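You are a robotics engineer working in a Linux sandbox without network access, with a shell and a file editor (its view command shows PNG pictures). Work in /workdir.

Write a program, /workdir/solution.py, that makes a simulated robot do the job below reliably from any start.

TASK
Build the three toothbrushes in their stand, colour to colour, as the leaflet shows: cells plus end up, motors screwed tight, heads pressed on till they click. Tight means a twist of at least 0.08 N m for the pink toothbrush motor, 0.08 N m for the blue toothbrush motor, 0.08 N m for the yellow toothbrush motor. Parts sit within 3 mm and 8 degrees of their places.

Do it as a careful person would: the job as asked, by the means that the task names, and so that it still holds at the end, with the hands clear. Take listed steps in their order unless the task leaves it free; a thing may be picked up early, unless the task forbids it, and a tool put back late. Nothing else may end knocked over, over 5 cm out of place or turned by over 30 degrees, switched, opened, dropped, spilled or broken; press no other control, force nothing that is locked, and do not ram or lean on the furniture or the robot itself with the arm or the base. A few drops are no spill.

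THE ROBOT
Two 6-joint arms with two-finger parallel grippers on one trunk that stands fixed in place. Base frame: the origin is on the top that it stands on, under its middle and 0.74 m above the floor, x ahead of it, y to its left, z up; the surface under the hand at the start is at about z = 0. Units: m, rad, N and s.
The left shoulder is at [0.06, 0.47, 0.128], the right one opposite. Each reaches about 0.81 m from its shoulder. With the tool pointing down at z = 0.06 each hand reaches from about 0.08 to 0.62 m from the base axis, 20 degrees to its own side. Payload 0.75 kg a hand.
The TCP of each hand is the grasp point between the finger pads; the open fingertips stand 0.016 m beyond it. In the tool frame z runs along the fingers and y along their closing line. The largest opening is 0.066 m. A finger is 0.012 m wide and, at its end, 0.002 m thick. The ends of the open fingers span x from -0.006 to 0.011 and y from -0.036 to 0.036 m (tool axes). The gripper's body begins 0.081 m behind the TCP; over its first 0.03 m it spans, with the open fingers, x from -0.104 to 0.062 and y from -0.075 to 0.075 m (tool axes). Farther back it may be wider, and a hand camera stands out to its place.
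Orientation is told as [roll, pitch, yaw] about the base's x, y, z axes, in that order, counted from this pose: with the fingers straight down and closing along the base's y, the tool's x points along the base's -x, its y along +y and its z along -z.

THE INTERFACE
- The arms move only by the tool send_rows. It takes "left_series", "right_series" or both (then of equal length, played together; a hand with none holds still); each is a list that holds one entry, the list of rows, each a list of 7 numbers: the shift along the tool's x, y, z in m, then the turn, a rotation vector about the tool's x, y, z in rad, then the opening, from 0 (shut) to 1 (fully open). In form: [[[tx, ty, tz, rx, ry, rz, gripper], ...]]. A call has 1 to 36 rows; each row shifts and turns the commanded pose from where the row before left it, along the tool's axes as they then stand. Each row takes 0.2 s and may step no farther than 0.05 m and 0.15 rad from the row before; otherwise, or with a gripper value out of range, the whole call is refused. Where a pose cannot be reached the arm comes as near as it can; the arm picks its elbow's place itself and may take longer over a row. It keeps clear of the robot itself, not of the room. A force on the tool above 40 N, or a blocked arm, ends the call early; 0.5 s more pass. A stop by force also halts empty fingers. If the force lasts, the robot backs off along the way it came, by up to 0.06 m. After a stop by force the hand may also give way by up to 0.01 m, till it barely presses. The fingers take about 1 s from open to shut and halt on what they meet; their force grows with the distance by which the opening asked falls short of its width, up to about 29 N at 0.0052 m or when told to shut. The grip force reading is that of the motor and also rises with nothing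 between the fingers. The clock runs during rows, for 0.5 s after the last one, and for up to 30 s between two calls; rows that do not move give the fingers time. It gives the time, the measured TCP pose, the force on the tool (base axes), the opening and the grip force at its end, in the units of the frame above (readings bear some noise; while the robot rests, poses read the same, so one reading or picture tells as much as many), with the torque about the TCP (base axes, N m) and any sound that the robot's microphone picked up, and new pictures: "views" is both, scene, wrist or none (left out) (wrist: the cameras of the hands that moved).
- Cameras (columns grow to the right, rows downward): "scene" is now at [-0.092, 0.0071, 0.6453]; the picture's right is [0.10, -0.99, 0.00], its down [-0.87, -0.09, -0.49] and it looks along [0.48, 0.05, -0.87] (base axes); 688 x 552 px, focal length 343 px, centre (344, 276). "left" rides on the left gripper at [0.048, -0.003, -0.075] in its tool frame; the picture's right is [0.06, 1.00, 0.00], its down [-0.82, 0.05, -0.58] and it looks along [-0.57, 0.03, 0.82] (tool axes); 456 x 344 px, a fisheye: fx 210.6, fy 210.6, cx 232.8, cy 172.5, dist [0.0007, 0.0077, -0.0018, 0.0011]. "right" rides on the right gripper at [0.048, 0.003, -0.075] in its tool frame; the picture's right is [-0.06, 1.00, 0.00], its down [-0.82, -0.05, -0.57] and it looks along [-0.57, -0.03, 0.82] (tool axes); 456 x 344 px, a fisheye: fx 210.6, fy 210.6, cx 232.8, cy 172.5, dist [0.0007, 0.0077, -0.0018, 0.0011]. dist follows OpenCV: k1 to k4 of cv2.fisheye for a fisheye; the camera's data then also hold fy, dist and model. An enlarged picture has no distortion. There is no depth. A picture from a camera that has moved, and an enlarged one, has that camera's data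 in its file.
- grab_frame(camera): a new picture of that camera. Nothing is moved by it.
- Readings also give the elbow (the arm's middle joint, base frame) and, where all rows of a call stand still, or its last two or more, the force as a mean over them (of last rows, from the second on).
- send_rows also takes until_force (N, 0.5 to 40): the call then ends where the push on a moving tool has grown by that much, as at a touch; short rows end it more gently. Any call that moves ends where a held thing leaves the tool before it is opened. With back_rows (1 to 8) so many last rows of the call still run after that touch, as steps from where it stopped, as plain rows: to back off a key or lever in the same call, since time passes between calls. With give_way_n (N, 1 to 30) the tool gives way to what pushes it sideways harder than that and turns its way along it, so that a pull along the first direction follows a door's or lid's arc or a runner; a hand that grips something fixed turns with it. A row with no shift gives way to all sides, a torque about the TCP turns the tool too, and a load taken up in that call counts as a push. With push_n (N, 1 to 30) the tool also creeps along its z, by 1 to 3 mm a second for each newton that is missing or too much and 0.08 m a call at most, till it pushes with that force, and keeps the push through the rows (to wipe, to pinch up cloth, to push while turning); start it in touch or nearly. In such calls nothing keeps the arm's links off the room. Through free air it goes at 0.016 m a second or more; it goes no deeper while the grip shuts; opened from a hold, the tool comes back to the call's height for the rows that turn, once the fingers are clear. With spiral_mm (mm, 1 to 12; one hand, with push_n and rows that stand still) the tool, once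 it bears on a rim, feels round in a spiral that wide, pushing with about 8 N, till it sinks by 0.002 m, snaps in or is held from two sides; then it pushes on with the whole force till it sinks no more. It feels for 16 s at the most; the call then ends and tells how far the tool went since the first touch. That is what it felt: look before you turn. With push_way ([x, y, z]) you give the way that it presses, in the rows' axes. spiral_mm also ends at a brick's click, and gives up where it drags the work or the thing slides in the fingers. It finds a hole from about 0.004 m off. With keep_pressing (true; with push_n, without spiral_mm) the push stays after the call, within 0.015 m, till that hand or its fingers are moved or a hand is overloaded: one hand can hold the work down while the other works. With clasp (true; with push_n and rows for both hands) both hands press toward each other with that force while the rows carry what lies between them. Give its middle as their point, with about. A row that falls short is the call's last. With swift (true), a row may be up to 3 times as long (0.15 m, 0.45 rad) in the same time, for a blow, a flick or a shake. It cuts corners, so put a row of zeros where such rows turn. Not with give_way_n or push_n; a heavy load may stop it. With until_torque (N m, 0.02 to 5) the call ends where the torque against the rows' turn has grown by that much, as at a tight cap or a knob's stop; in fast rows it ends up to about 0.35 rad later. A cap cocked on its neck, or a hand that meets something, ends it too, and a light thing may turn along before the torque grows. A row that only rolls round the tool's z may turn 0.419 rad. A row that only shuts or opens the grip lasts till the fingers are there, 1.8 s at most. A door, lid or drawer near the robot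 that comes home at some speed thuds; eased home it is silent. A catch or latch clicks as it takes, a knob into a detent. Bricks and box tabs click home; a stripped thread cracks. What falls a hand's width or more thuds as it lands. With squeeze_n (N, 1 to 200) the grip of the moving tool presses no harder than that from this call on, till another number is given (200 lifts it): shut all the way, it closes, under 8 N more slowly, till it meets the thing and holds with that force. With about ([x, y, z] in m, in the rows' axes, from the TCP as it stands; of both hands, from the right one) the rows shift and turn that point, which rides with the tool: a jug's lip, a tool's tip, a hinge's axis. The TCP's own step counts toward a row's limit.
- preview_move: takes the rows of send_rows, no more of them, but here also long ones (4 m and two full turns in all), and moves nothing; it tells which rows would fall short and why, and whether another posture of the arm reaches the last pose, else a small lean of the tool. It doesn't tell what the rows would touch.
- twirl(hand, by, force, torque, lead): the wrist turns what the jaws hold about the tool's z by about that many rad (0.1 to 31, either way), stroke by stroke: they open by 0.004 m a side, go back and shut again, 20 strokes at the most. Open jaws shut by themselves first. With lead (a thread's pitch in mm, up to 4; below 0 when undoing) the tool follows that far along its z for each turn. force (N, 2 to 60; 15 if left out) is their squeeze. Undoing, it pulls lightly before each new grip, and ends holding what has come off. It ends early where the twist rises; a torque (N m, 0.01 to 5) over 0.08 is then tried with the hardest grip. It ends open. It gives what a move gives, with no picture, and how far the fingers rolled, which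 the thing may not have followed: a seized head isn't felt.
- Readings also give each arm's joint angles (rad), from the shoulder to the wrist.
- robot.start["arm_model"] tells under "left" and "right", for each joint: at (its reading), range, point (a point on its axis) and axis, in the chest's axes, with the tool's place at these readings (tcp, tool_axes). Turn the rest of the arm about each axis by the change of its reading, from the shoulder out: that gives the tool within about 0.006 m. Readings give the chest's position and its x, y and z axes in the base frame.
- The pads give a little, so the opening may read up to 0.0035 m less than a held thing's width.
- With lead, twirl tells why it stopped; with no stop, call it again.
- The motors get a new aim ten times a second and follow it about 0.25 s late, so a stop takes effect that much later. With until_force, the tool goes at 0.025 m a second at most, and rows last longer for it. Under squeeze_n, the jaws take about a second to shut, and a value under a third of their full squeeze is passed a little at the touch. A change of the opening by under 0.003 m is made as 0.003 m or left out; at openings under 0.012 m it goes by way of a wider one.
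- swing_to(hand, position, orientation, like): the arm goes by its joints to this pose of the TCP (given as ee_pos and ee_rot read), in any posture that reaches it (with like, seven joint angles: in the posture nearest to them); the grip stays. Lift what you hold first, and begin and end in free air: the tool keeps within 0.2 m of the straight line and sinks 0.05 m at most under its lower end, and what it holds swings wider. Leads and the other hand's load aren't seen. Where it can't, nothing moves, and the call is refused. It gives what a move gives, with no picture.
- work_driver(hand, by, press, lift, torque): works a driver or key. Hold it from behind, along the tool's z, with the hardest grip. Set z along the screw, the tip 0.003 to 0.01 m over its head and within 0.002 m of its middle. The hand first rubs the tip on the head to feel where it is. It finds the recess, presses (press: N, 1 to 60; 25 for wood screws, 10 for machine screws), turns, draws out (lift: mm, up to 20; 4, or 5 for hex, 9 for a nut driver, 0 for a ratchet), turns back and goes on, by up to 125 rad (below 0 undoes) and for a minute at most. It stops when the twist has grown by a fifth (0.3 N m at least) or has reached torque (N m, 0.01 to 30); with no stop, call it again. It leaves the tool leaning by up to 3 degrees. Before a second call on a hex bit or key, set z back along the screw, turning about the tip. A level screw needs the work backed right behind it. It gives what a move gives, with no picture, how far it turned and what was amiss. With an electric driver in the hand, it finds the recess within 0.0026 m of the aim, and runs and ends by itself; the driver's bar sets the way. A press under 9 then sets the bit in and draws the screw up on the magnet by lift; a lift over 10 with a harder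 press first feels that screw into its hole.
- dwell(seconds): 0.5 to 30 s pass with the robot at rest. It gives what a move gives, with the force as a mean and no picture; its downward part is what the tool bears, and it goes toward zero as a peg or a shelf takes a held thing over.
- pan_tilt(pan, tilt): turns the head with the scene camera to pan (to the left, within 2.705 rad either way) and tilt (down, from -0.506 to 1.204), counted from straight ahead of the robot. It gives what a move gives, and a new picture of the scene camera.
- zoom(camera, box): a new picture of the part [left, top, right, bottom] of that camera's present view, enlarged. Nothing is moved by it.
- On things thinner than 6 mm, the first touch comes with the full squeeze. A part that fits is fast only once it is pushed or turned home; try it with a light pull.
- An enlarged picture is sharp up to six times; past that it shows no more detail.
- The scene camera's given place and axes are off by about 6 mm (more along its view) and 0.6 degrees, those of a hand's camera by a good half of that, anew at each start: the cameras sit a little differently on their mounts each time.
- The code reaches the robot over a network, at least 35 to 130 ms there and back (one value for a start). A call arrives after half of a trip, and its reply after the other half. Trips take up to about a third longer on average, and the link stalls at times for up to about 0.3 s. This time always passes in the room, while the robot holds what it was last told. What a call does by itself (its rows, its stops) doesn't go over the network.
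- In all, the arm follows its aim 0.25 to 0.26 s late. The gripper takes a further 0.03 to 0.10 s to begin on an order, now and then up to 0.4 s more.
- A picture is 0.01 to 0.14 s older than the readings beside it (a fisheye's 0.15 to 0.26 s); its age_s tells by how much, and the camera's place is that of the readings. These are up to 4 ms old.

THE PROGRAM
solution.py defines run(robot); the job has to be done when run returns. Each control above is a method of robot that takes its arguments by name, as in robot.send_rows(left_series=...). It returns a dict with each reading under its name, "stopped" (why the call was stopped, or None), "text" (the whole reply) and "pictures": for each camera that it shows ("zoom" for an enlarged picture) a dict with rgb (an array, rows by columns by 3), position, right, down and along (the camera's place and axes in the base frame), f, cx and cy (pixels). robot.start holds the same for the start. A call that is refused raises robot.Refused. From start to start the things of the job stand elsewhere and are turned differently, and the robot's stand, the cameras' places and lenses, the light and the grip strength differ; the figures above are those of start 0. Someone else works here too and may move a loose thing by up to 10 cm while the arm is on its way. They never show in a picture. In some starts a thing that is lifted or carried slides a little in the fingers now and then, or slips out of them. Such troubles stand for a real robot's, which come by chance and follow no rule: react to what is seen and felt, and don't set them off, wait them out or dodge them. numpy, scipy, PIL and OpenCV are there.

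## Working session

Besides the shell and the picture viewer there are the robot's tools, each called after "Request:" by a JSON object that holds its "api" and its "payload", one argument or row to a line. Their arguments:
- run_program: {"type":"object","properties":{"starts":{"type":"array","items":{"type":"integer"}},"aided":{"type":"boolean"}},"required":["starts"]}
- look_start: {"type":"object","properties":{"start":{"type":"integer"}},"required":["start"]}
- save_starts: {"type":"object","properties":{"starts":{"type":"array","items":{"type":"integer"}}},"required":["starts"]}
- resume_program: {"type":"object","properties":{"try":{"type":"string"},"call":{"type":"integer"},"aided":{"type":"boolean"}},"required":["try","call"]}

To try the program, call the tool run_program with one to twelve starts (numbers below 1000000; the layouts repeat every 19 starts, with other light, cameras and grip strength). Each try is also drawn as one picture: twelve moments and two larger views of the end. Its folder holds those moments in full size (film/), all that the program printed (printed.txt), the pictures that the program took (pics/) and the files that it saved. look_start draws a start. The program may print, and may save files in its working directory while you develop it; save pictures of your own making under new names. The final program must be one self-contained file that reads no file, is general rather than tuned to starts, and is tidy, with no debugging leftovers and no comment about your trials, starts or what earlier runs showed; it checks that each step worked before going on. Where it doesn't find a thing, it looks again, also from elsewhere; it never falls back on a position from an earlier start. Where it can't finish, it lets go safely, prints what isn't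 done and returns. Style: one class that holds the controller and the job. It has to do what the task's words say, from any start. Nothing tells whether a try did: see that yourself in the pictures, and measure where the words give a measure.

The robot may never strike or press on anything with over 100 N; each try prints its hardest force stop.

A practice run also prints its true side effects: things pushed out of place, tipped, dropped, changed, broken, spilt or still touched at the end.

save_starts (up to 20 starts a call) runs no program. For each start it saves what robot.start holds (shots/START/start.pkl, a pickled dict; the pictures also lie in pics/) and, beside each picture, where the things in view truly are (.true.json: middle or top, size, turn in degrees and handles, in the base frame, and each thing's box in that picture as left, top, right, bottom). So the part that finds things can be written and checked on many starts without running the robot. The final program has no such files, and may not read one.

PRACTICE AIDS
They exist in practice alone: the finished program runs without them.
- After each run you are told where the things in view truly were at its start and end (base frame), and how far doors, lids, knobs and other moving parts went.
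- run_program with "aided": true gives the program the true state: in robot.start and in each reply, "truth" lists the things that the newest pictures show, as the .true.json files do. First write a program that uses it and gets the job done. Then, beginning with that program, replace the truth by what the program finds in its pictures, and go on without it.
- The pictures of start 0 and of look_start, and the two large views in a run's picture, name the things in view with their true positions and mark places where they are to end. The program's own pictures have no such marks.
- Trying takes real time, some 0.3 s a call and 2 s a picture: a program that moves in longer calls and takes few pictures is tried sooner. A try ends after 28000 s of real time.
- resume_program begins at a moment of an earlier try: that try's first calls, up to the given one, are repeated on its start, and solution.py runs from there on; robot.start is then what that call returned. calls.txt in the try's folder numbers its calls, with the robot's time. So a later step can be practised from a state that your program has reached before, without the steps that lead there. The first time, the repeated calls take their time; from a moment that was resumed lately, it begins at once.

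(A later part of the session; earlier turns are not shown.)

View /workdir/v/a.png

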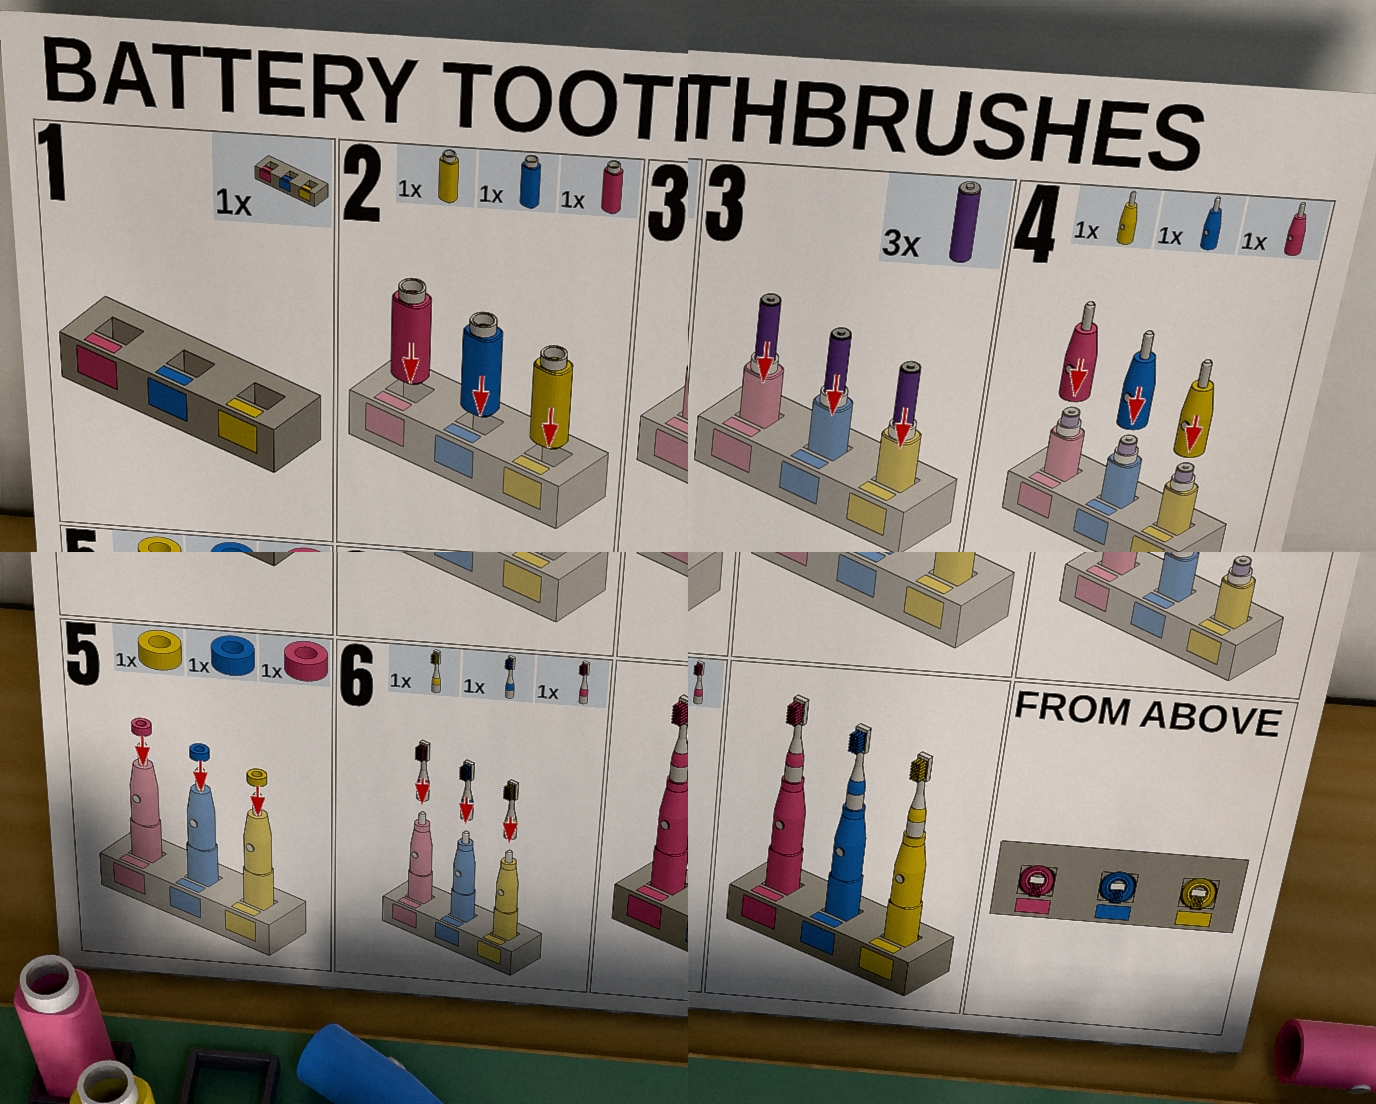

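View /workdir/v/b.png

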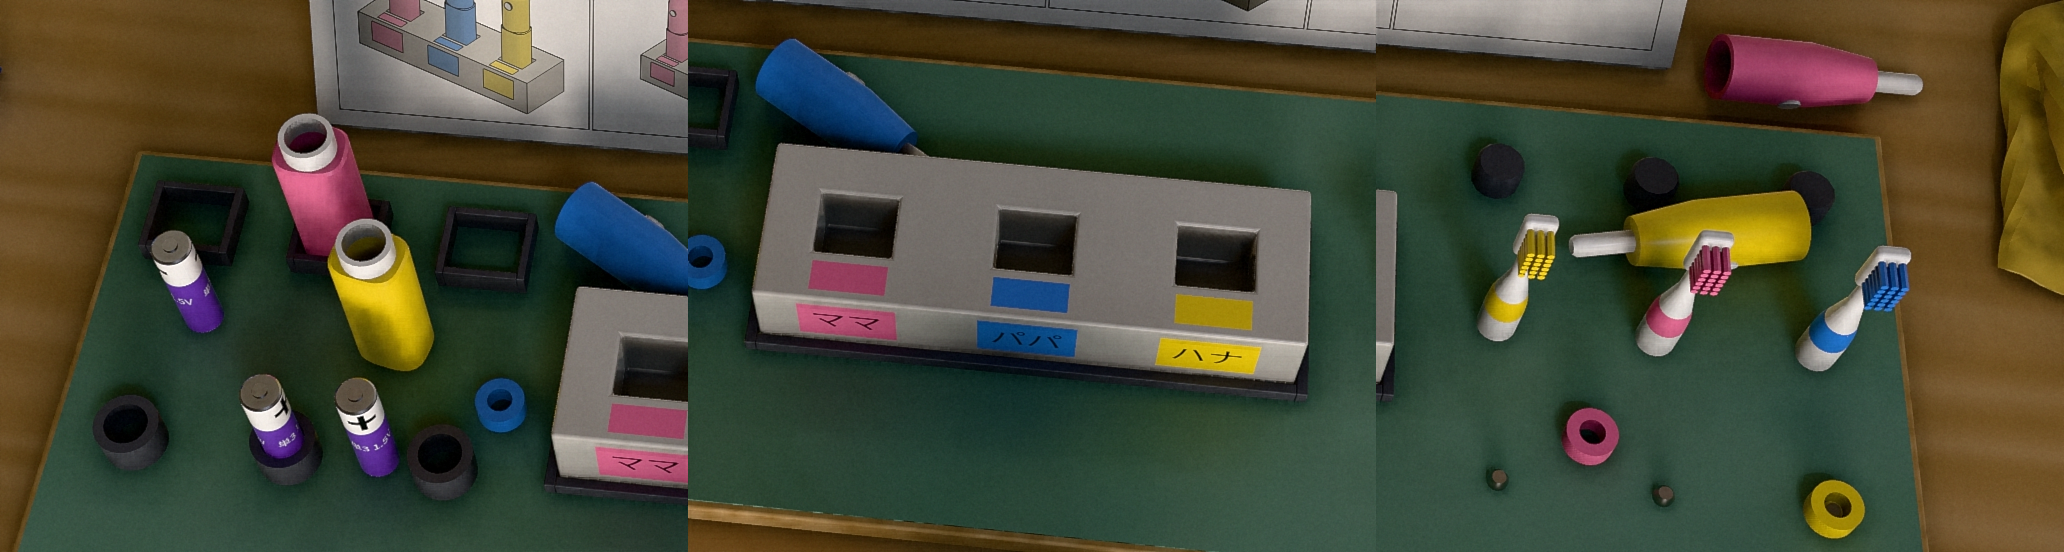

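View /workdir/runs/004_start0/film.png

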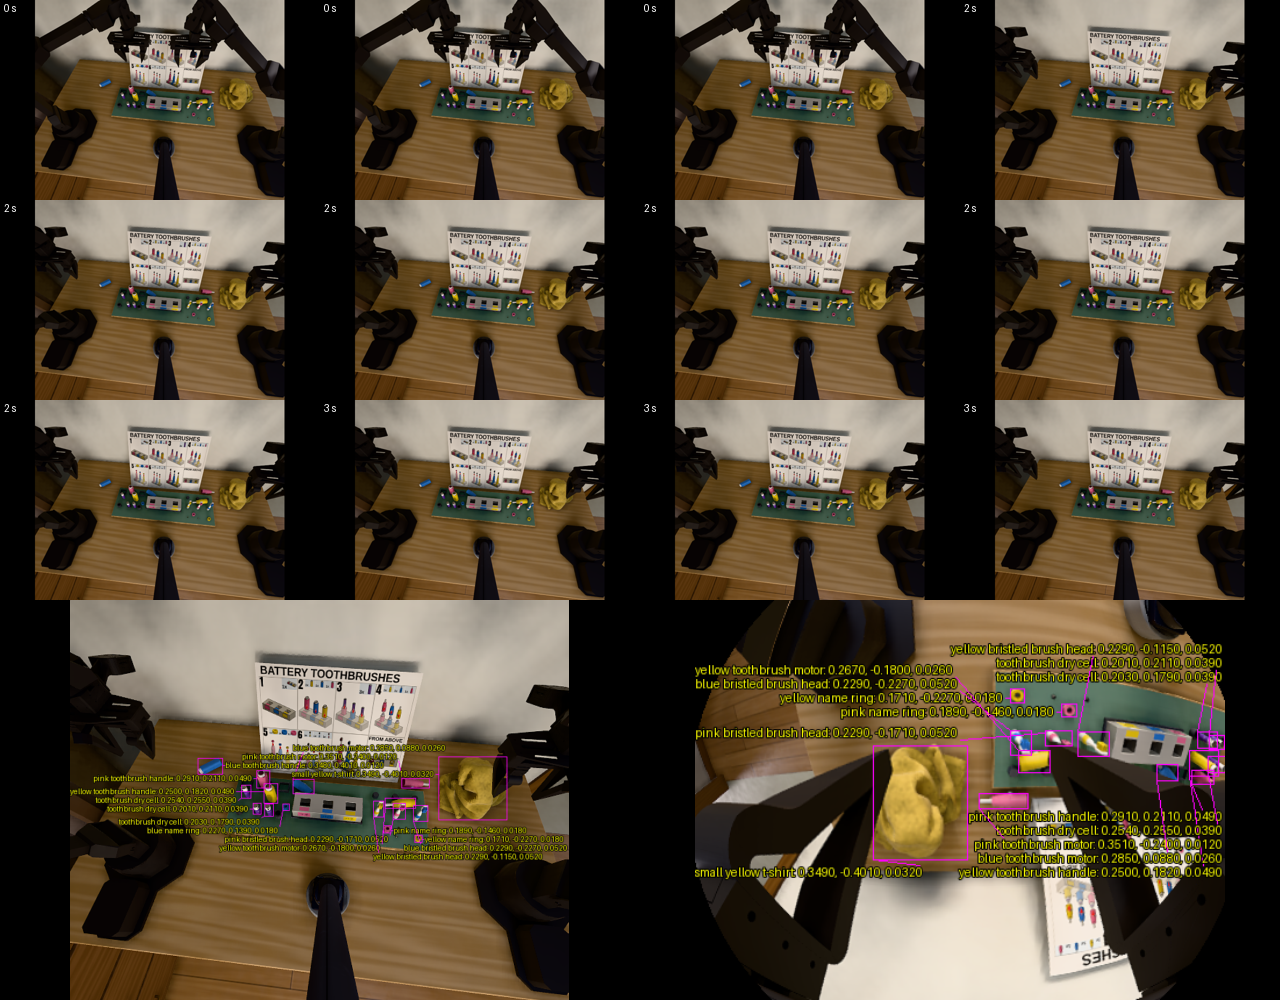

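```bash
cd /workdir; head -30 runs/004_start0/printed.txt; cat runs/004_start0/pics/001_left.json; cat shots/15/pics/000_scene.true.json | python3 -m json.tool --compact | tr '{' '\n' | grep -i stand
cat > solution.py <<'E'
import numpy as np, time, os, sys, pickle
from scipy.spatial.transform import Rotation as Rot
np.set_printoptions(precision=4,suppress=True,linewidth=200)
R0=np.diag([-1.,1,-1])
def pose(r,h):
    return np.array(r[h+'_ee_pos']), Rot.from_euler('xyz',r[h+'_ee_rot']).as_matrix()@R0
def run(robot):
    print(os.getcwd(), os.listdir('.'), sys.version, os.cpu_count())
    r=robot.start
    def show(r,tag):
        print(tag,r['t'],r['left_ee_pos'],r['left_ee_rot'],r['left_contact_force'],r['left_joint angles'],r['stopped'])
    show(r,'start')
    t0=time.time()
    for i in range(3):
        r=robot.send_rows(left_series=[[[0,0,0,0,0,0,1]]]); show(r,'zero')
    print(r['text']); print(r.keys())
    r=robot.send_rows(left_series=[[[0.025,0,0.01,0,0,0,1]]*4]); show(r,'big')
    for i in range(3):
        r=robot.send_rows(left_series=[[[0,0,0,0,0,0,1]]]); show(r,'zero')
    for ax in range(3):
        for sg in (1,-1):
            for i in range(8):
                row=[0,0,0,0,0,0,1]; row[ax]=0.001*sg
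                r=robot.send_rows(left_series=[[row]]); show(r,f'ax{ax} {sg}')
    print(time.time()-t0)
    r=robot.preview_move(left_series=[[[0,0,0.1,0,0.5,0,1],[0.5,0,0,0,0,0,1]]])
    print(r)
    r=robot.dwell(seconds=2); show(r,'dwell')
    print(r['text'])
E
```

```text
t: 1.8
left_ee_pos: [0.1949, 0.4037, 0.2718]
left_ee_rot: [-0.002, 0.0, -0.003]
left_contact_force: [1.2, -1.2, 1.3]
left_ft_torque: [-0.03, -0.1, 0.05]
left_opening: 0.0659
left_gripper_force: 0.1
left_joint angles: [0.457, -0.675, 0.0, 2.004, 0.002, 1.813, 0.452]
left_elbow: [-0.0659, 0.532, 0.3999]
right_ee_pos: [0.1652, -0.2952, 0.2885]
right_ee_rot: [-0.002, 0.002, 0.004]
right_contact_force: [1.8, 0.3, 1.6]
right_ft_torque: [0.13, -0.07, 0.01]
right_opening: 0.0659
right_gripper_force: 0.0
right_joint angles: [1.028, -0.487, 0.0, 1.833, 0.002, 1.799, 1.025]
right_elbow: [0.0151, -0.545, 0.421]
left joints allow a turn about the tool's z of: [3.491, -2.618]
right joints allow a turn about the tool's z of: [1.92, -4.014]
chest position: [0.0001, 0.0001, 0.1279]
chest axes: [[1.0, 0.0, 0.0], [0.0, 1.0, 0.0], [0.0, 0.0, 1.0]]
head pan, tilt: [0.103, 1.063]
5.73 times; it has an f, cx and cy of its own
{'position': array([-0.092 ,  0.0071,  0.6453]), 'right': array([ 0.1036, -0.9946,  0.    ]), 'down': array([-0.8692, -0.0905, -0.486 ]), 'along': array([ 0.4834,  0.0503, -0.8739]), 'f': 1968.2, 'cx': 510.3, 'cy': 1098.7, 'age_s': 0.032, 'rgb': (552, 688, 3)}
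5.73 times; it has an f, cx and cy of its own
{'position': array([-0.092 ,  0.0071,  0.6453]), 'right': array([ 0.1036, -0.9946,  0.    ]), 'down': array([-0.8692, -0.0905, -0.4861]), 'along': array([ 0.4834,  0.0503, -0.8739]), 'f': 1968.2, 'cx': -120.4, 'cy': 1098.7, 'age_s': 0.048, 'rgb': (552, 688, 3)}
5.73 times; it has an f, cx and cy of its own
{'position': array([-0.092 ,  0.0071,  0.6453]), 'right': array([ 0.1036, -0.9946,  0.    ]), 'down': array([-0.8692, -0.0905, -0.4861]), 'along': array([ 0.4834,  0.0503, -0.8739]), 'f': 1968.2, 'cx': 510.3, 'cy': 640.1, 'age_s': 0.03, 'rgb': (552, 688, 3)}
5.73 times; it has an f, cx and cy of its own
{'position': array([-0.092 ,  0.0071,  0.6453]), 'right': array([ 0.1036, -0.9946,  0.    ]), 'down': array([-0.8692, -0.0905, -0.4861]), 'along': array([ 0.4834,  0.0503, -0.8739]), 'f': 1968.2, 'cx': -63.1, 'cy': 640.1, 'age_s': 0.023, 'rgb': (552, 688, 3)}
{"position": [0.1469, 0.4007, 0.347], "right": [-0.0559, 0.9984, 0.0006], "down": [0.8165, 0.0454, 0.5755], "along": [0.5746, 0.0327, -0.8179], "f": 210.6, "cx": 232.8, "cy": 172.5, "fy": 210.6, "dist": [0.0007, 0.0077, -0.0018, 0.0011], "model": "fisheye", "age_s": 0.208}"name":"stone toothbrush stand","centre":[0.281,0.07,0.032],"size":[0.188,0.06,0.036],"yaw":-90.0,"tilt":0,"foot_top_z":[0.014,0.05],"box":[304,247,390,287]}]}
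```

Request:
{"api": "run_program", "payload": {
  "starts": [0],
  "aided": true
}}

```text
start 0: the program ran to its end; ended at 51 s after 57 calls; force stops 0; side effects: none; picture: runs/005_start0/film.png
truly, at the start (base frame, m): pink toothbrush handle middle [0.291, 0.211, 0.049], turned -90.0 degrees; toothbrush dry cell middle [0.203, 0.179, 0.039], turned 28.0 degrees; pink name ring middle [0.189, -0.146, 0.018], turned -47.0 degrees; blue toothbrush handle middle [0.348, 0.401, 0.012], turned -138.0 degrees; toothbrush dry cell middle [0.201, 0.211, 0.039], turned -90.0 degrees; blue name ring middle [0.227, 0.139, 0.018], turned 57.0 degrees; yellow toothbrush handle middle [0.25, 0.182, 0.049], turned -102.0 degrees; toothbrush dry cell middle [0.254, 0.255, 0.039], turned 134.0 degrees; yellow name ring middle [0.171, -0.227, 0.018], turned -90.0 degrees; pink toothbrush motor middle [0.351, -0.24, 0.012], turned 32.0 degrees; pink bristled brush head middle [0.229, -0.171, 0.052], turned -90.0 degrees; blue toothbrush motor middle [0.285, 0.088, 0.026], turned 148.0 degrees; blue bristled brush head middle [0.229, -0.227, 0.052], turned -90.0 degrees; yellow toothbrush motor middle [0.267, -0.18, 0.026], turned -168.0 degrees; yellow bristled brush head middle [0.229, -0.115, 0.052], turned -90.0 degrees; toothbrush leaflet middle [0.448, 0.025, 0.133], turned -90.0 degrees
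truly, at the end (base frame, m): pink toothbrush handle middle [0.291, 0.211, 0.049], turned -90.0 degrees; toothbrush dry cell middle [0.203, 0.179, 0.039], turned 28.0 degrees; pink name ring middle [0.189, -0.146, 0.018], turned -47.0 degrees; blue toothbrush handle middle [0.348, 0.401, 0.012], turned -138.0 degrees; toothbrush dry cell middle [0.201, 0.211, 0.039], turned -90.0 degrees; blue name ring middle [0.227, 0.139, 0.018], turned 57.0 degrees; yellow toothbrush handle middle [0.25, 0.182, 0.049], turned -102.0 degrees; toothbrush dry cell middle [0.254, 0.255, 0.039], turned 134.0 degrees; yellow name ring middle [0.171, -0.227, 0.018], turned -90.0 degrees; pink toothbrush motor middle [0.351, -0.24, 0.012], turned 32.0 degrees; pink bristled brush head middle [0.229, -0.171, 0.052], turned -90.0 degrees; blue toothbrush motor middle [0.285, 0.088, 0.026], turned 148.0 degrees; blue bristled brush head middle [0.229, -0.227, 0.052], turned -90.0 degrees; yellow toothbrush motor middle [0.267, -0.18, 0.026], turned -168.0 degrees; yellow bristled brush head middle [0.229, -0.115, 0.052], turned -90.0 degrees; stone toothbrush stand middle [0.231, 0.02, 0.032], turned -90.0 degrees
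thbrush handle', 'centre': [0.25, 0.182, 0.049], 'size': [0.026, 0.023, 0.07], 'yaw': -102.0, 'tilt': 0, 'foot_top_z': [0.014, 0.084]}, {'name': 'toothbrush dry cell', 'centre': [0.254, 0.255, 0.039], 'size': [0.014, 0.014, 0.05], 'yaw': 134.0, 'tilt': 0, 'foot_top_z': [0.014, 0.064]}, {'name': 'yellow name ring', 'centre': [0.171, -0.227, 0.018], 'size': [0.018, 0.018, 0.008], 'yaw': -90.0, 'tilt': 0, 'foot_top_z': [0.014, 0.022]}, {'name': 'pink toothbrush motor', 'centre': [0.351, -0.24, 0.012], 'size': [0.025, 0.025, 0.082], 'yaw': 32.0, 'tilt': 99, 'foot_top_z': [-0.01, 0.033]}, {'name': 'pink bristled brush head', 'centre': [0.229, -0.171, 0.052], 'size': [0.014, 0.018, 0.075], 'yaw': -90.0, 'tilt': 0, 'foot_top_z': [0.014, 0.089]}, {'name': 'blue toothbrush motor', 'centre': [0.285, 0.088, 0.026], 'size': [0.025, 0.025, 0.082], 'yaw': 148.0, 'tilt': 90, 'foot_top_z': [0.011, 0.041]}, {'name': 'blue bristled brush head', 'centre': [0.229, -0.227, 0.052], 'size': [0.014, 0.018, 0.075], 'yaw': -90.0, 'tilt': 0, 'foot_top_z': [0.014, 0.089]}, {'name': 'yellow toothbrush motor', 'centre': [0.267, -0.18, 0.026], 'size': [0.025, 0.025, 0.082], 'yaw': -168.0, 'tilt': 90, 'foot_top_z': [0.011, 0.041]}, {'name': 'yellow bristled brush head', 'centre': [0.229, -0.115, 0.052], 'size': [0.014, 0.018, 0.075], 'yaw': -90.0, 'tilt': 0, 'foot_top_z': [0.014, 0.089]}, {'name': 'stone toothbrush stand', 'centre': [0.231, 0.02, 0.032], 'size': [0.188, 0.06, 0.036], 'yaw': -90.0, 'tilt': 0, 'foot_top_z': [0.014, 0.05]}], 'pictures': {}}
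dwell 50.9 [0.2122, 0.1676, 0.2267] [0.012, 0.006, -0.003] [-0.6, 2.6, -2.2] [1.105, -0.061, 0.0, 1.648, 0.0, 1.569, 1.1] None
t: 50.9
left_ee_pos: [0.2122, 0.1676, 0.2267]
left_ee_rot: [0.012, 0.006, -0.003]
left_contact_force: [-0.6, 2.6, -2.2]
left_mean force: [-1.06, 2.47, -2.21]
left_ft_torque: [-0.11, -0.07, 0.02]
left_opening: 0.0659
left_gripper_force: 0.0
left_joint angles: [1.105, -0.061, 0.0, 1.648, 0.0, 1.569, 1.1]
left_elbow: [0.0789, 0.4329, 0.4311]
right_ee_pos: [0.2835, -0.0568, 0.2848]
right_ee_rot: [-0.012, 0.009, 0.004]
right_contact_force: [0.2, -0.3, -0.2]
right_mean force: [-0.23, -0.32, -0.1]
right_ft_torque: [0.01, -0.02, -0.02]
right_opening: 0.0659
right_gripper_force: 0.1
right_joint angles: [1.073, 0.517, 0.0, 0.625, 0.003, 2.016, 1.072]
right_elbow: [0.1551, -0.2941, 0.3591]
chest position: [0.0001, 0.0001, 0.1279]
chest axes: [[1.0, 0.0, 0.0], [0.0, 1.0, 0.0], [0.0, 0.0, 1.0]]
head pan, tilt: [0.103, 1.063]
```

```bash
cd /workdir; cat $(ls -d runs/* | tail -1)/printed.txt
```

```text
/workdir/runs/005_start0 ['.link', 'solution.py', 'printed.txt', 'pics'] 3.13.15 (main, Aug  5 2026, 12:25:43) [GCC 15.3.0] 2
start 0.0 [0.3128, 0.1645, 0.2668] [0.012, 0.009, -0.004] [0.3, 0.4, 0.0] [0.88, 0.15, 0.0, 1.251, 0.0, 1.756, 0.874] None
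zero 1.3 [0.3128, 0.1646, 0.2669] [0.012, 0.009, -0.004] [-1.2, 1.4, -0.9] [0.88, 0.15, 0.0, 1.251, 0.0, 1.756, 0.874] None
zero 2.2 [0.3128, 0.1646, 0.2669] [0.012, 0.009, -0.004] [-2.0, 0.8, 0.1] [0.88, 0.15, 0.0, 1.251, 0.0, 1.756, 0.874] None
zero 3.0 [0.3128, 0.1646, 0.2669] [0.012, 0.009, -0.004] [-0.4, 0.8, -0.9] [0.88, 0.15, 0.0, 1.251, 0.0, 1.756, 0.874] None
t: 3.0
left_ee_pos: [0.3128, 0.1646, 0.2669]
left_ee_rot: [0.012, 0.009, -0.004]
left_contact_force: [-0.4, 0.8, -0.9]
left_mean force: [-0.63, 0.49, -0.4]
left_ft_torque: [-0.01, -0.04, 0.0]
left_opening: 0.0659
left_gripper_force: 0.1
left_joint angles: [0.88, 0.15, 0.0, 1.251, 0.0, 1.756, 0.874]
left_elbow: [0.1259, 0.3898, 0.4158]
right_ee_pos: [0.2834, -0.0572, 0.2849]
right_ee_rot: [-0.014, 0.007, 0.004]
right_contact_force: [-2.2, -3.6, -3.7]
right_mean force: [-2.38, -4.44, -3.42]
right_ft_torque: [0.09, -0.1, -0.01]
right_opening: 0.0659
right_gripper_force: 0.0
right_joint angles: [1.075, 0.513, 0.0, 0.63, 0.0, 2.014, 1.072]
right_elbow: [0.1549, -0.2948, 0.36]
left joints allow a turn about the tool's z of: [3.84, -2.094]
chest position: [0.0001, 0.0001, 0.1279]
chest axes: [[1.0, 0.0, 0.0], [0.0, 1.0, 0.0], [0.0, 0.0, 1.0]]
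head pan, tilt: [0.103, 1.063]
dict_keys(['stopped', 'text', 't', 'left_ee_pos', 'left_ee_rot', 'left_contact_force', 'left_mean force', 'left_ft_torque', 'left_opening', 'left_gripper_force', 'left_joint angles', 'left_elbow', 'right_ee_pos', 'right_ee_rot', 'right_contact_force', 'right_mean force', 'right_ft_torque', 'right_opening', 'right_gripper_force', 'right_joint angles', 'right_elbow', "left joints allow a turn about the tool's z of", 'chest position', 'chest axes', 'head pan, tilt', 'truth', 'pictures'])
big 4.5 [0.2138, 0.1642, 0.2251] [0.019, 0.008, -0.006] [3.7, -3.5, 1.0] [1.105, -0.044, 0.0, 1.632, 0.0, 1.574, 1.098] None
zero 5.3 [0.2136, 0.1646, 0.2249] [0.021, 0.008, -0.006] [1.9, -4.4, 2.3] [1.105, -0.044, 0.0, 1.634, 0.0, 1.574, 1.1] None
zero 6.2 [0.2135, 0.1647, 0.2249] [0.019, 0.008, -0.006] [2.0, -3.6, 2.4] [1.105, -0.045, 0.0, 1.635, 0.0, 1.574, 1.1] None
zero 7.0 [0.2134, 0.1647, 0.2248] [0.019, 0.008, -0.006] [2.6, -3.6, 1.0] [1.105, -0.045, 0.0, 1.635, 0.0, 1.574, 1.1] None
ax0 1 7.9 [0.213, 0.1646, 0.2248] [0.019, 0.008, -0.004] [1.6, -3.5, 0.2] [1.107, -0.045, 0.0, 1.635, 0.0, 1.573, 1.103] None
ax0 1 8.7 [0.2127, 0.1647, 0.2249] [0.019, 0.008, -0.004] [2.6, -4.7, 1.8] [1.107, -0.047, 0.0, 1.637, 0.0, 1.573, 1.103] None
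ax0 1 9.6 [0.2112, 0.165, 0.2251] [0.019, 0.008, -0.004] [2.3, -4.1, 2.9] [1.112, -0.049, 0.0, 1.639, 0.0, 1.573, 1.107] None
ax0 1 10.5 [0.2109, 0.165, 0.2251] [0.019, 0.008, -0.004] [1.6, -4.2, 2.7] [1.112, -0.049, 0.0, 1.639, 0.0, 1.573, 1.108] None
ax0 1 11.3 [0.2095, 0.1646, 0.2252] [0.019, 0.008, -0.004] [2.2, -4.8, 1.8] [1.115, -0.051, 0.0, 1.641, 0.0, 1.573, 1.112] None
ax0 1 12.2 [0.208, 0.1645, 0.2254] [0.019, 0.008, -0.004] [2.1, -3.8, 1.2] [1.121, -0.052, 0.0, 1.642, 0.0, 1.573, 1.115] None
ax0 1 13.1 [0.2076, 0.1644, 0.2253] [0.019, 0.008, -0.004] [2.8, -4.1, 1.6] [1.121, -0.052, 0.0, 1.642, 0.0, 1.573, 1.115] None
ax0 1 13.9 [0.2073, 0.1642, 0.2253] [0.019, 0.008, -0.004] [2.5, -3.4, 2.1] [1.122, -0.052, 0.0, 1.644, 0.0, 1.573, 1.117] None
ax0 -1 14.8 [0.2069, 0.1642, 0.2253] [0.019, 0.008, -0.004] [2.0, -3.8, 1.6] [1.122, -0.054, 0.0, 1.644, 0.0, 1.573, 1.119] None
ax0 -1 15.6 [0.2069, 0.1642, 0.2253] [0.019, 0.008, -0.004] [1.1, -3.6, 1.2] [1.122, -0.054, 0.0, 1.644, 0.0, 1.573, 1.119] None
ax0 -1 16.5 [0.2073, 0.1645, 0.2253] [0.019, 0.008, -0.006] [2.1, -2.7, 0.7] [1.122, -0.054, 0.0, 1.644, 0.0, 1.573, 1.115] None
ax0 -1 17.3 [0.2085, 0.1651, 0.2254] [0.019, 0.008, -0.006] [1.2, -2.3, 0.7] [1.117, -0.054, 0.0, 1.644, 0.0, 1.573, 1.112] None
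ax0 -1 18.2 [0.2085, 0.1652, 0.2255] [0.017, 0.008, -0.005] [0.4, -0.9, 0.1] [1.117, -0.054, 0.0, 1.644, 0.0, 1.573, 1.112] None
ax0 -1 19.0 [0.2094, 0.1656, 0.2255] [0.017, 0.008, -0.005] [-1.4, -0.6, -0.7] [1.115, -0.054, 0.0, 1.644, 0.0, 1.573, 1.11] None
ax0 -1 19.9 [0.21, 0.1661, 0.2256] [0.017, 0.008, -0.005] [-1.2, 0.4, -1.0] [1.112, -0.054, 0.0, 1.644, 0.0, 1.573, 1.107] None
ax0 -1 20.7 [0.2107, 0.1662, 0.2258] [0.017, 0.007, -0.003] [0.5, 0.9, -0.3] [1.11, -0.056, 0.0, 1.644, 0.0, 1.573, 1.105] None
ax1 1 21.6 [0.2117, 0.1666, 0.2258] [0.017, 0.007, -0.003] [-0.5, -1.2, 0.4] [1.107, -0.056, 0.0, 1.644, 0.0, 1.573, 1.101] None
ax1 1 22.4 [0.2118, 0.1666, 0.2258] [0.017, 0.007, -0.005] [0.7, -0.7, 0.5] [1.107, -0.056, 0.0, 1.644, 0.0, 1.573, 1.101] None
ax1 1 23.3 [0.2122, 0.167, 0.2258] [0.015, 0.007, -0.005] [1.4, -2.8, 1.1] [1.105, -0.056, 0.0, 1.644, 0.0, 1.571, 1.1] None
ax1 1 24.2 [0.2133, 0.1677, 0.2257] [0.017, 0.008, -0.005] [1.5, -4.4, 2.7] [1.103, -0.056, 0.0, 1.646, 0.0, 1.571, 1.096] None
ax1 1 25.0 [0.2126, 0.1684, 0.2248] [0.019, 0.009, -0.005] [2.5, -4.7, 2.0] [1.103, -0.056, 0.0, 1.649, 0.0, 1.571, 1.096] None
ax1 1 25.9 [0.2124, 0.1689, 0.2253] [0.017, 0.009, -0.006] [2.4, -4.6, 1.6] [1.103, -0.059, 0.0, 1.649, 0.0, 1.571, 1.096] None
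ax1 1 26.8 [0.2131, 0.1704, 0.2257] [0.017, 0.009, -0.006] [1.6, -4.5, 1.6] [1.098, -0.063, 0.0, 1.653, 0.0, 1.571, 1.093] None
ax1 1 27.6 [0.2131, 0.1715, 0.2259] [0.017, 0.009, -0.006] [1.3, -3.8, 1.1] [1.098, -0.066, 0.0, 1.656, 0.0, 1.571, 1.091] None
ax1 -1 28.4 [0.213, 0.1716, 0.2258] [0.017, 0.009, -0.006] [1.4, -4.1, 1.4] [1.098, -0.068, 0.0, 1.658, 0.0, 1.571, 1.091] None
ax1 -1 29.3 [0.213, 0.1716, 0.2258] [0.017, 0.009, -0.006] [1.0, -2.9, 0.5] [1.098, -0.068, 0.0, 1.658, 0.0, 1.571, 1.091] None
ax1 -1 30.1 [0.213, 0.1716, 0.2259] [0.017, 0.009, -0.006] [-1.0, 0.7, 0.2] [1.098, -0.068, 0.0, 1.658, 0.0, 1.571, 1.091] None
ax1 -1 31.0 [0.2127, 0.1714, 0.226] [0.016, 0.009, -0.004] [-0.4, 1.0, -0.8] [1.098, -0.068, 0.0, 1.658, 0.0, 1.571, 1.093] None
ax1 -1 31.9 [0.2127, 0.1713, 0.2261] [0.016, 0.007, -0.004] [-0.5, 3.2, -0.6] [1.098, -0.068, 0.0, 1.656, 0.0, 1.571, 1.093] None
ax1 -1 32.7 [0.2129, 0.1709, 0.227] [0.014, 0.007, -0.004] [-1.5, 2.8, -1.8] [1.098, -0.068, 0.0, 1.655, 0.0, 1.571, 1.094] None
ax1 -1 33.6 [0.2119, 0.1701, 0.2274] [0.012, 0.005, -0.003] [-2.0, 3.3, -2.9] [1.101, -0.068, 0.0, 1.653, 0.0, 1.571, 1.098] None
ax1 -1 34.4 [0.212, 0.1697, 0.2273] [0.012, 0.005, -0.003] [-1.4, 3.3, -2.6] [1.103, -0.066, 0.0, 1.651, 0.0, 1.571, 1.098] None
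ax2 1 35.3 [0.2121, 0.1689, 0.227] [0.012, 0.005, -0.003] [-1.2, 2.7, -2.0] [1.103, -0.063, 0.0, 1.649, 0.0, 1.571, 1.098] None
ax2 1 36.2 [0.2123, 0.1683, 0.2269] [0.012, 0.005, -0.003] [-0.9, 3.2, -0.2] [1.103, -0.063, 0.0, 1.649, 0.0, 1.569, 1.1] None
ax2 1 37.0 [0.2126, 0.1675, 0.2269] [0.009, 0.004, -0.004] [-0.3, 0.9, 0.9] [1.103, -0.063, 0.0, 1.649, 0.0, 1.566, 1.1] None
ax2 1 37.9 [0.213, 0.1672, 0.2269] [0.005, 0.001, -0.003] [-0.1, -0.9, 1.9] [1.103, -0.063, 0.0, 1.649, 0.0, 1.562, 1.1] None
ax2 1 38.8 [0.213, 0.1672, 0.2267] [0.005, 0.001, -0.003] [-0.1, 0.1, 1.7] [1.103, -0.063, 0.0, 1.649, 0.0, 1.562, 1.1] None
ax2 1 39.6 [0.2131, 0.1664, 0.2263] [0.003, 0.001, -0.003] [-0.3, -0.5, 1.8] [1.103, -0.063, 0.0, 1.649, 0.0, 1.557, 1.1] None
ax2 1 40.5 [0.2132, 0.1665, 0.2249] [0.003, 0.001, -0.003] [0.1, -0.8, 1.9] [1.103, -0.063, 0.0, 1.655, 0.0, 1.553, 1.1] None
ax2 1 41.3 [0.2131, 0.1665, 0.2233] [0.003, 0.001, -0.003] [0.0, -0.8, 3.0] [1.103, -0.063, 0.0, 1.66, 0.0, 1.548, 1.1] None
ax2 -1 42.2 [0.213, 0.1665, 0.2232] [0.003, 0.001, -0.003] [-0.8, 0.9, 0.3] [1.103, -0.061, 0.0, 1.66, 0.0, 1.548, 1.1] None
ax2 -1 43.0 [0.213, 0.1665, 0.2231] [0.003, 0.001, -0.003] [0.7, 1.2, -0.9] [1.103, -0.061, 0.0, 1.66, 0.0, 1.548, 1.1] None
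ax2 -1 43.9 [0.2127, 0.167, 0.2231] [0.007, 0.004, -0.004] [-0.8, 1.8, -2.1] [1.103, -0.061, 0.0, 1.66, 0.0, 1.55, 1.1] None
ax2 -1 44.7 [0.2126, 0.1674, 0.2232] [0.009, 0.004, -0.004] [-0.3, 1.8, -1.9] [1.105, -0.061, 0.0, 1.66, 0.0, 1.553, 1.1] None
ax2 -1 45.6 [0.2124, 0.1678, 0.2236] [0.012, 0.005, -0.004] [-2.2, 3.3, -1.4] [1.105, -0.061, 0.0, 1.658, 0.0, 1.559, 1.1] None
ax2 -1 46.5 [0.2124, 0.1675, 0.2245] [0.011, 0.005, -0.004] [-1.7, 3.7, -2.6] [1.105, -0.061, 0.0, 1.655, 0.0, 1.56, 1.1] None
ax2 -1 47.3 [0.2123, 0.1676, 0.2254] [0.011, 0.005, -0.004] [-1.7, 2.7, -2.8] [1.105, -0.061, 0.0, 1.653, 0.0, 1.562, 1.1] None
ax2 -1 48.2 [0.2121, 0.1679, 0.2262] [0.012, 0.007, -0.004] [-0.8, 2.1, -2.2] [1.105, -0.061, 0.0, 1.649, 0.0, 1.567, 1.1] None
71.4591007232666
{'stopped': None, 'text': 'every row is in reach', 'every row is in reach': '', 'truth': [{'name': 'pink toothbrush handle', 'centre': [0.291, 0.211, 0.049], 'size': [0.026, 0.023, 0.07], 'yaw': -90.0, 'tilt': 0, 'foot_top_z': [0.014, 0.084]}, {'name': 'toothbrush dry cell', 'centre': [0.203, 0.179, 0.039], 'size': [0.014, 0.014, 0.05], 'yaw': 28.0, 'tilt': 0, 'foot_top_z': [0.014, 0.064]}, {'name': 'pink name ring', 'centre': [0.189, -0.146, 0.018], 'size': [0.018, 0.018, 0.008], 'yaw': -47.0, 'tilt': 0, 'foot_top_z': [0.014, 0.022]}, {'name': 'blue toothbrush handle', 'centre': [0.348, 0.401, 0.012], 'size': [0.026, 0.023, 0.07], 'yaw': -138.0, 'tilt': 90, 'foot_top_z': [-0.001, 0.024]}, {'name': 'toothbrush dry cell', 'centre': [0.201, 0.211, 0.039], 'size': [0.014, 0.014, 0.05], 'yaw': -90.0, 'tilt': 0, 'foot_top_z': [0.014, 0.064]}, {'name': 'blue name ring', 'centre': [0.227, 0.139, 0.018], 'size': [0.018, 0.018, 0.008], 'yaw': 57.0, 'tilt': 0, 'foot_top_z': [0.014, 0.022]}, {'name': 'yellow toothbrush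 handle', 'centre': [0.25, 0.182, 0.049], 'size': [0.026, 0.023, 0.07], 'yaw': -102.0, 'tilt': 0, 'foot_top_z': [0.014, 0.084]}, {'name': 'toothbrush dry cell', 'centre': [0.254, 0.255, 0.039], 'size': [0.014, 0.014, 0.05], 'yaw': 134.0, 'tilt': 0, 'foot_top_z': [0.014, 0.064]}, {'name': 'yellow name ring', 'centre': [0.171, -0.227, 0.018], 'size': [0.018, 0.018, 0.008], 'yaw': -90.0, 'tilt': 0, 'foot_top_z': [0.014, 0.022]}, {'name': 'pink toothbrush motor', 'centre': [0.351, -0.24, 0.012], 'size': [0.025, 0.025, 0.082], 'yaw': 32.0, 'tilt': 99, 'foot_top_z': [-0.01, 0.033]}, {'name': 'pink bristled brush head', 'centre': [0.229, -0.171, 0.052], 'size': [0.014, 0.018, 0.075], 'yaw': -90.0, 'tilt': 0, 'foot_top_z': [0.014, 0.089]}, {'name': 'blue toothbrush motor', 'centre': [0.285, 0.088, 0.026], 'size': [0.025, 0.025, 0.082], 'yaw': 148.0, 'tilt': 90, 'foot_top_z': [0.011, 0.041]}, {'name': 'blue bristled brush head', 'centre': [0.229, -0.227, 0.052], 'size': [0.014, 0.018, 0.075], 'yaw': -90.0, 'tilt': 0, 'foot_top_z': [0.014, 0.089]}, {'name': 'yellow toothbrush motor', 'centre': [0.267, -0.18, 0.026], 'size': [0.025, 0.025, 0.082], 'yaw': -168.0, 'tilt': 90, 'foot_top_z': [0.011, 0.041]}, {'name': 'yellow bristled brush head', 'centre': [0.229, -0.115, 0.052], 'size': [0.014, 0.018, 0.075], 'yaw': -90.0, 'tilt': 0, 'foot_top_z': [0.014, 0.089]}, {'name': 'stone toothbrush stand', 'centre': [0.231, 0.02, 0.032], 'size': [0.188, 0.06, 0.036], 'yaw': -90.0, 'tilt': 0, 'foot_top_z': [0.014, 0.05]}], 'pictures': {}}
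dwell 50.9 [0.2122, 0.1676, 0.2267] [0.012, 0.006, -0.003] [-0.6, 2.6, -2.2] [1.105, -0.061, 0.0, 1.648, 0.0, 1.569, 1.1] None
t: 50.9
left_ee_pos: [0.2122, 0.1676, 0.2267]
left_ee_rot: [0.012, 0.006, -0.003]
left_contact_force: [-0.6, 2.6, -2.2]
left_mean force: [-1.06, 2.47, -2.21]
left_ft_torque: [-0.11, -0.07, 0.02]
left_opening: 0.0659
left_gripper_force: 0.0
left_joint angles: [1.105, -0.061, 0.0, 1.648, 0.0, 1.569, 1.1]
left_elbow: [0.0789, 0.4329, 0.4311]
right_ee_pos: [0.2835, -0.0568, 0.2848]
right_ee_rot: [-0.012, 0.009, 0.004]
right_contact_force: [0.2, -0.3, -0.2]
right_mean force: [-0.23, -0.32, -0.1]
right_ft_torque: [0.01, -0.02, -0.02]
right_opening: 0.0659
right_gripper_force: 0.1
right_joint angles: [1.073, 0.517, 0.0, 0.625, 0.003, 2.016, 1.072]
right_elbow: [0.1551, -0.2941, 0.3591]
chest position: [0.0001, 0.0001, 0.1279]
chest axes: [[1.0, 0.0, 0.0], [0.0, 1.0, 0.0], [0.0, 0.0, 1.0]]
head pan, tilt: [0.103, 1.063]
```

```bash
mkdir -p /workdir/dev; cd /workdir; cat > dev/lib.py <<'E'
import numpy as np, time, pickle
from scipy.spatial.transform import Rotation as Rot
np.set_printoptions(precision=4,suppress=True,linewidth=200)
R0=np.diag([-1.,1,-1])
def pose(r,h):
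    T=np.eye(4); T[:3,3]=r[h+'_ee_pos']; T[:3,:3]=Rot.from_euler('xyz',r[h+'_ee_rot']).as_matrix()@R0
    return T
def mk(p,yaw=0,tilt=0,side=0):
    T=np.eye(4); T[:3,3]=p
    T[:3,:3]=Rot.from_euler('ZYX',[yaw,tilt,side],degrees=True).as_matrix()@R0
    return T
class Logger:
    def __init__(s,robot):
        s._r=robot; s.start=robot.start; s.Refused=robot.Refused; s._f=open('log.pkl','wb'); s._n=0; s._t0=time.time(); s._p=0
        s._dump('start',{},robot.start)
    def _dump(s,name,kw,r):
        d={k:v for k,v in r.items() if k!='pictures'}
        d['pictures']={c:{k:v for k,v in p.items() if k!='rgb'} for c,p in r.get('pictures',{}).items()}
        if d['pictures']:
            d['pic']=s._p; s._p+=1
        pickle.dump((s._n,name,kw,d,time.time()-s._t0),s._f); s._f.flush()
    def __getattr__(s,name):
        f=getattr(s._r,name)
        def g(**kw):
            s._n+=1
            r=f(**kw); s._dump(name,kw,r); return r
        return g
def load(run):
    out=[]
    with open(run+'/log.pkl','rb') as f:
        while True:
            try: out.append(pickle.load(f))
            except Exception: break
    return out
class Bot:
    def __init__(s,robot):
        s.r=Logger(robot); s.last=robot.start
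        s.cmd={h:pose(s.last,h) for h in('left','right')}; s.grip={'left':1,'right':1}
    def rows(s,h,T,n=None):
        A=s.cmd[h]; d=T[:3,3]-A[:3,3]; w=Rot.from_matrix(A[:3,:3].T@T[:3,:3]).as_rotvec()
        m=int(max(1,np.ceil(np.linalg.norm(d)/0.045),np.ceil(np.linalg.norm(w)/0.145)))
        if n is None: return m
        out=[]
        for i in range(n):
            R=A[:3,:3]@Rot.from_rotvec(w*i/n).as_matrix()
            out.append([*map(float,R.T@d/n),*map(float,w/n),float(s.grip[h])])
        s.cmd[h]=T.copy()
        return out
    def move(s,n=None,kw={},**goal):
        n=n or max(s.rows(h,T) for h,T in goal.items())
        s.last=s.r.send_rows(**{h+'_series':[s.rows(h,T,n)] for h,T in goal.items()},**kw)
        return s.last
E
cat > solution.py <<'E'
import sys; sys.path.insert(0,'/workdir/dev')
from lib import *
def run(robot):
    b=Bot(robot); t0=time.time(); print('T0',t0)
    hd=[t for t in robot.start['truth'] if 'pink bristled' in t['name']][0]['centre']
    x0,y0=hd[0]+0.002,hd[1]+0.191
    b.move(left=mk([x0-0.02,0.3,0.22]),right=mk([x0-0.02,-0.25,0.22]))
    for h,sg in (('left',1),('right',-1)):
        P=[(0.0,0.2,0.17,0,0),(-0.02,0.08,0.16,0,0),(-0.02,0.0,0.14,0,0),(-0.02,0.02,0.14,-45,0),(-0.01,0.08,0.15,-90,0),(-0.01,0.06,0.15,-90,-30),
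           (-0.02,0.04,0.15,-60,-45),(-0.02,0.14,0.16,-90,0),(-0.03,0.1,0.15,-135,0),(-0.02,0.1,0.16,-45,0),(-0.02,0.08,0.16,0,0),(-0.02,0.05,0.17,50,0),(-0.02,0.08,0.16,0,0),(-0.02,0.2,0.17,0,0)]
        for i,(dx,dy,z,yaw,tilt) in enumerate(P):
            r=b.move(kw={'views':'wrist'},**{h:mk([x0+dx,y0+sg*dy,z],sg*yaw,tilt)})
            if r['stopped']: print(h,i,r['stopped'])
            if i in (0,2,4):
                b.r.zoom(camera=h,box=[120,20,340,186])
            if i==5: b.r.grab_frame(camera='scene')
        b.move(**{h:mk([0.2,sg*0.33,0.25])})
    print('T1',time.time(),time.time()-t0,b.last['t'])
E
```

```text
(no output)
```

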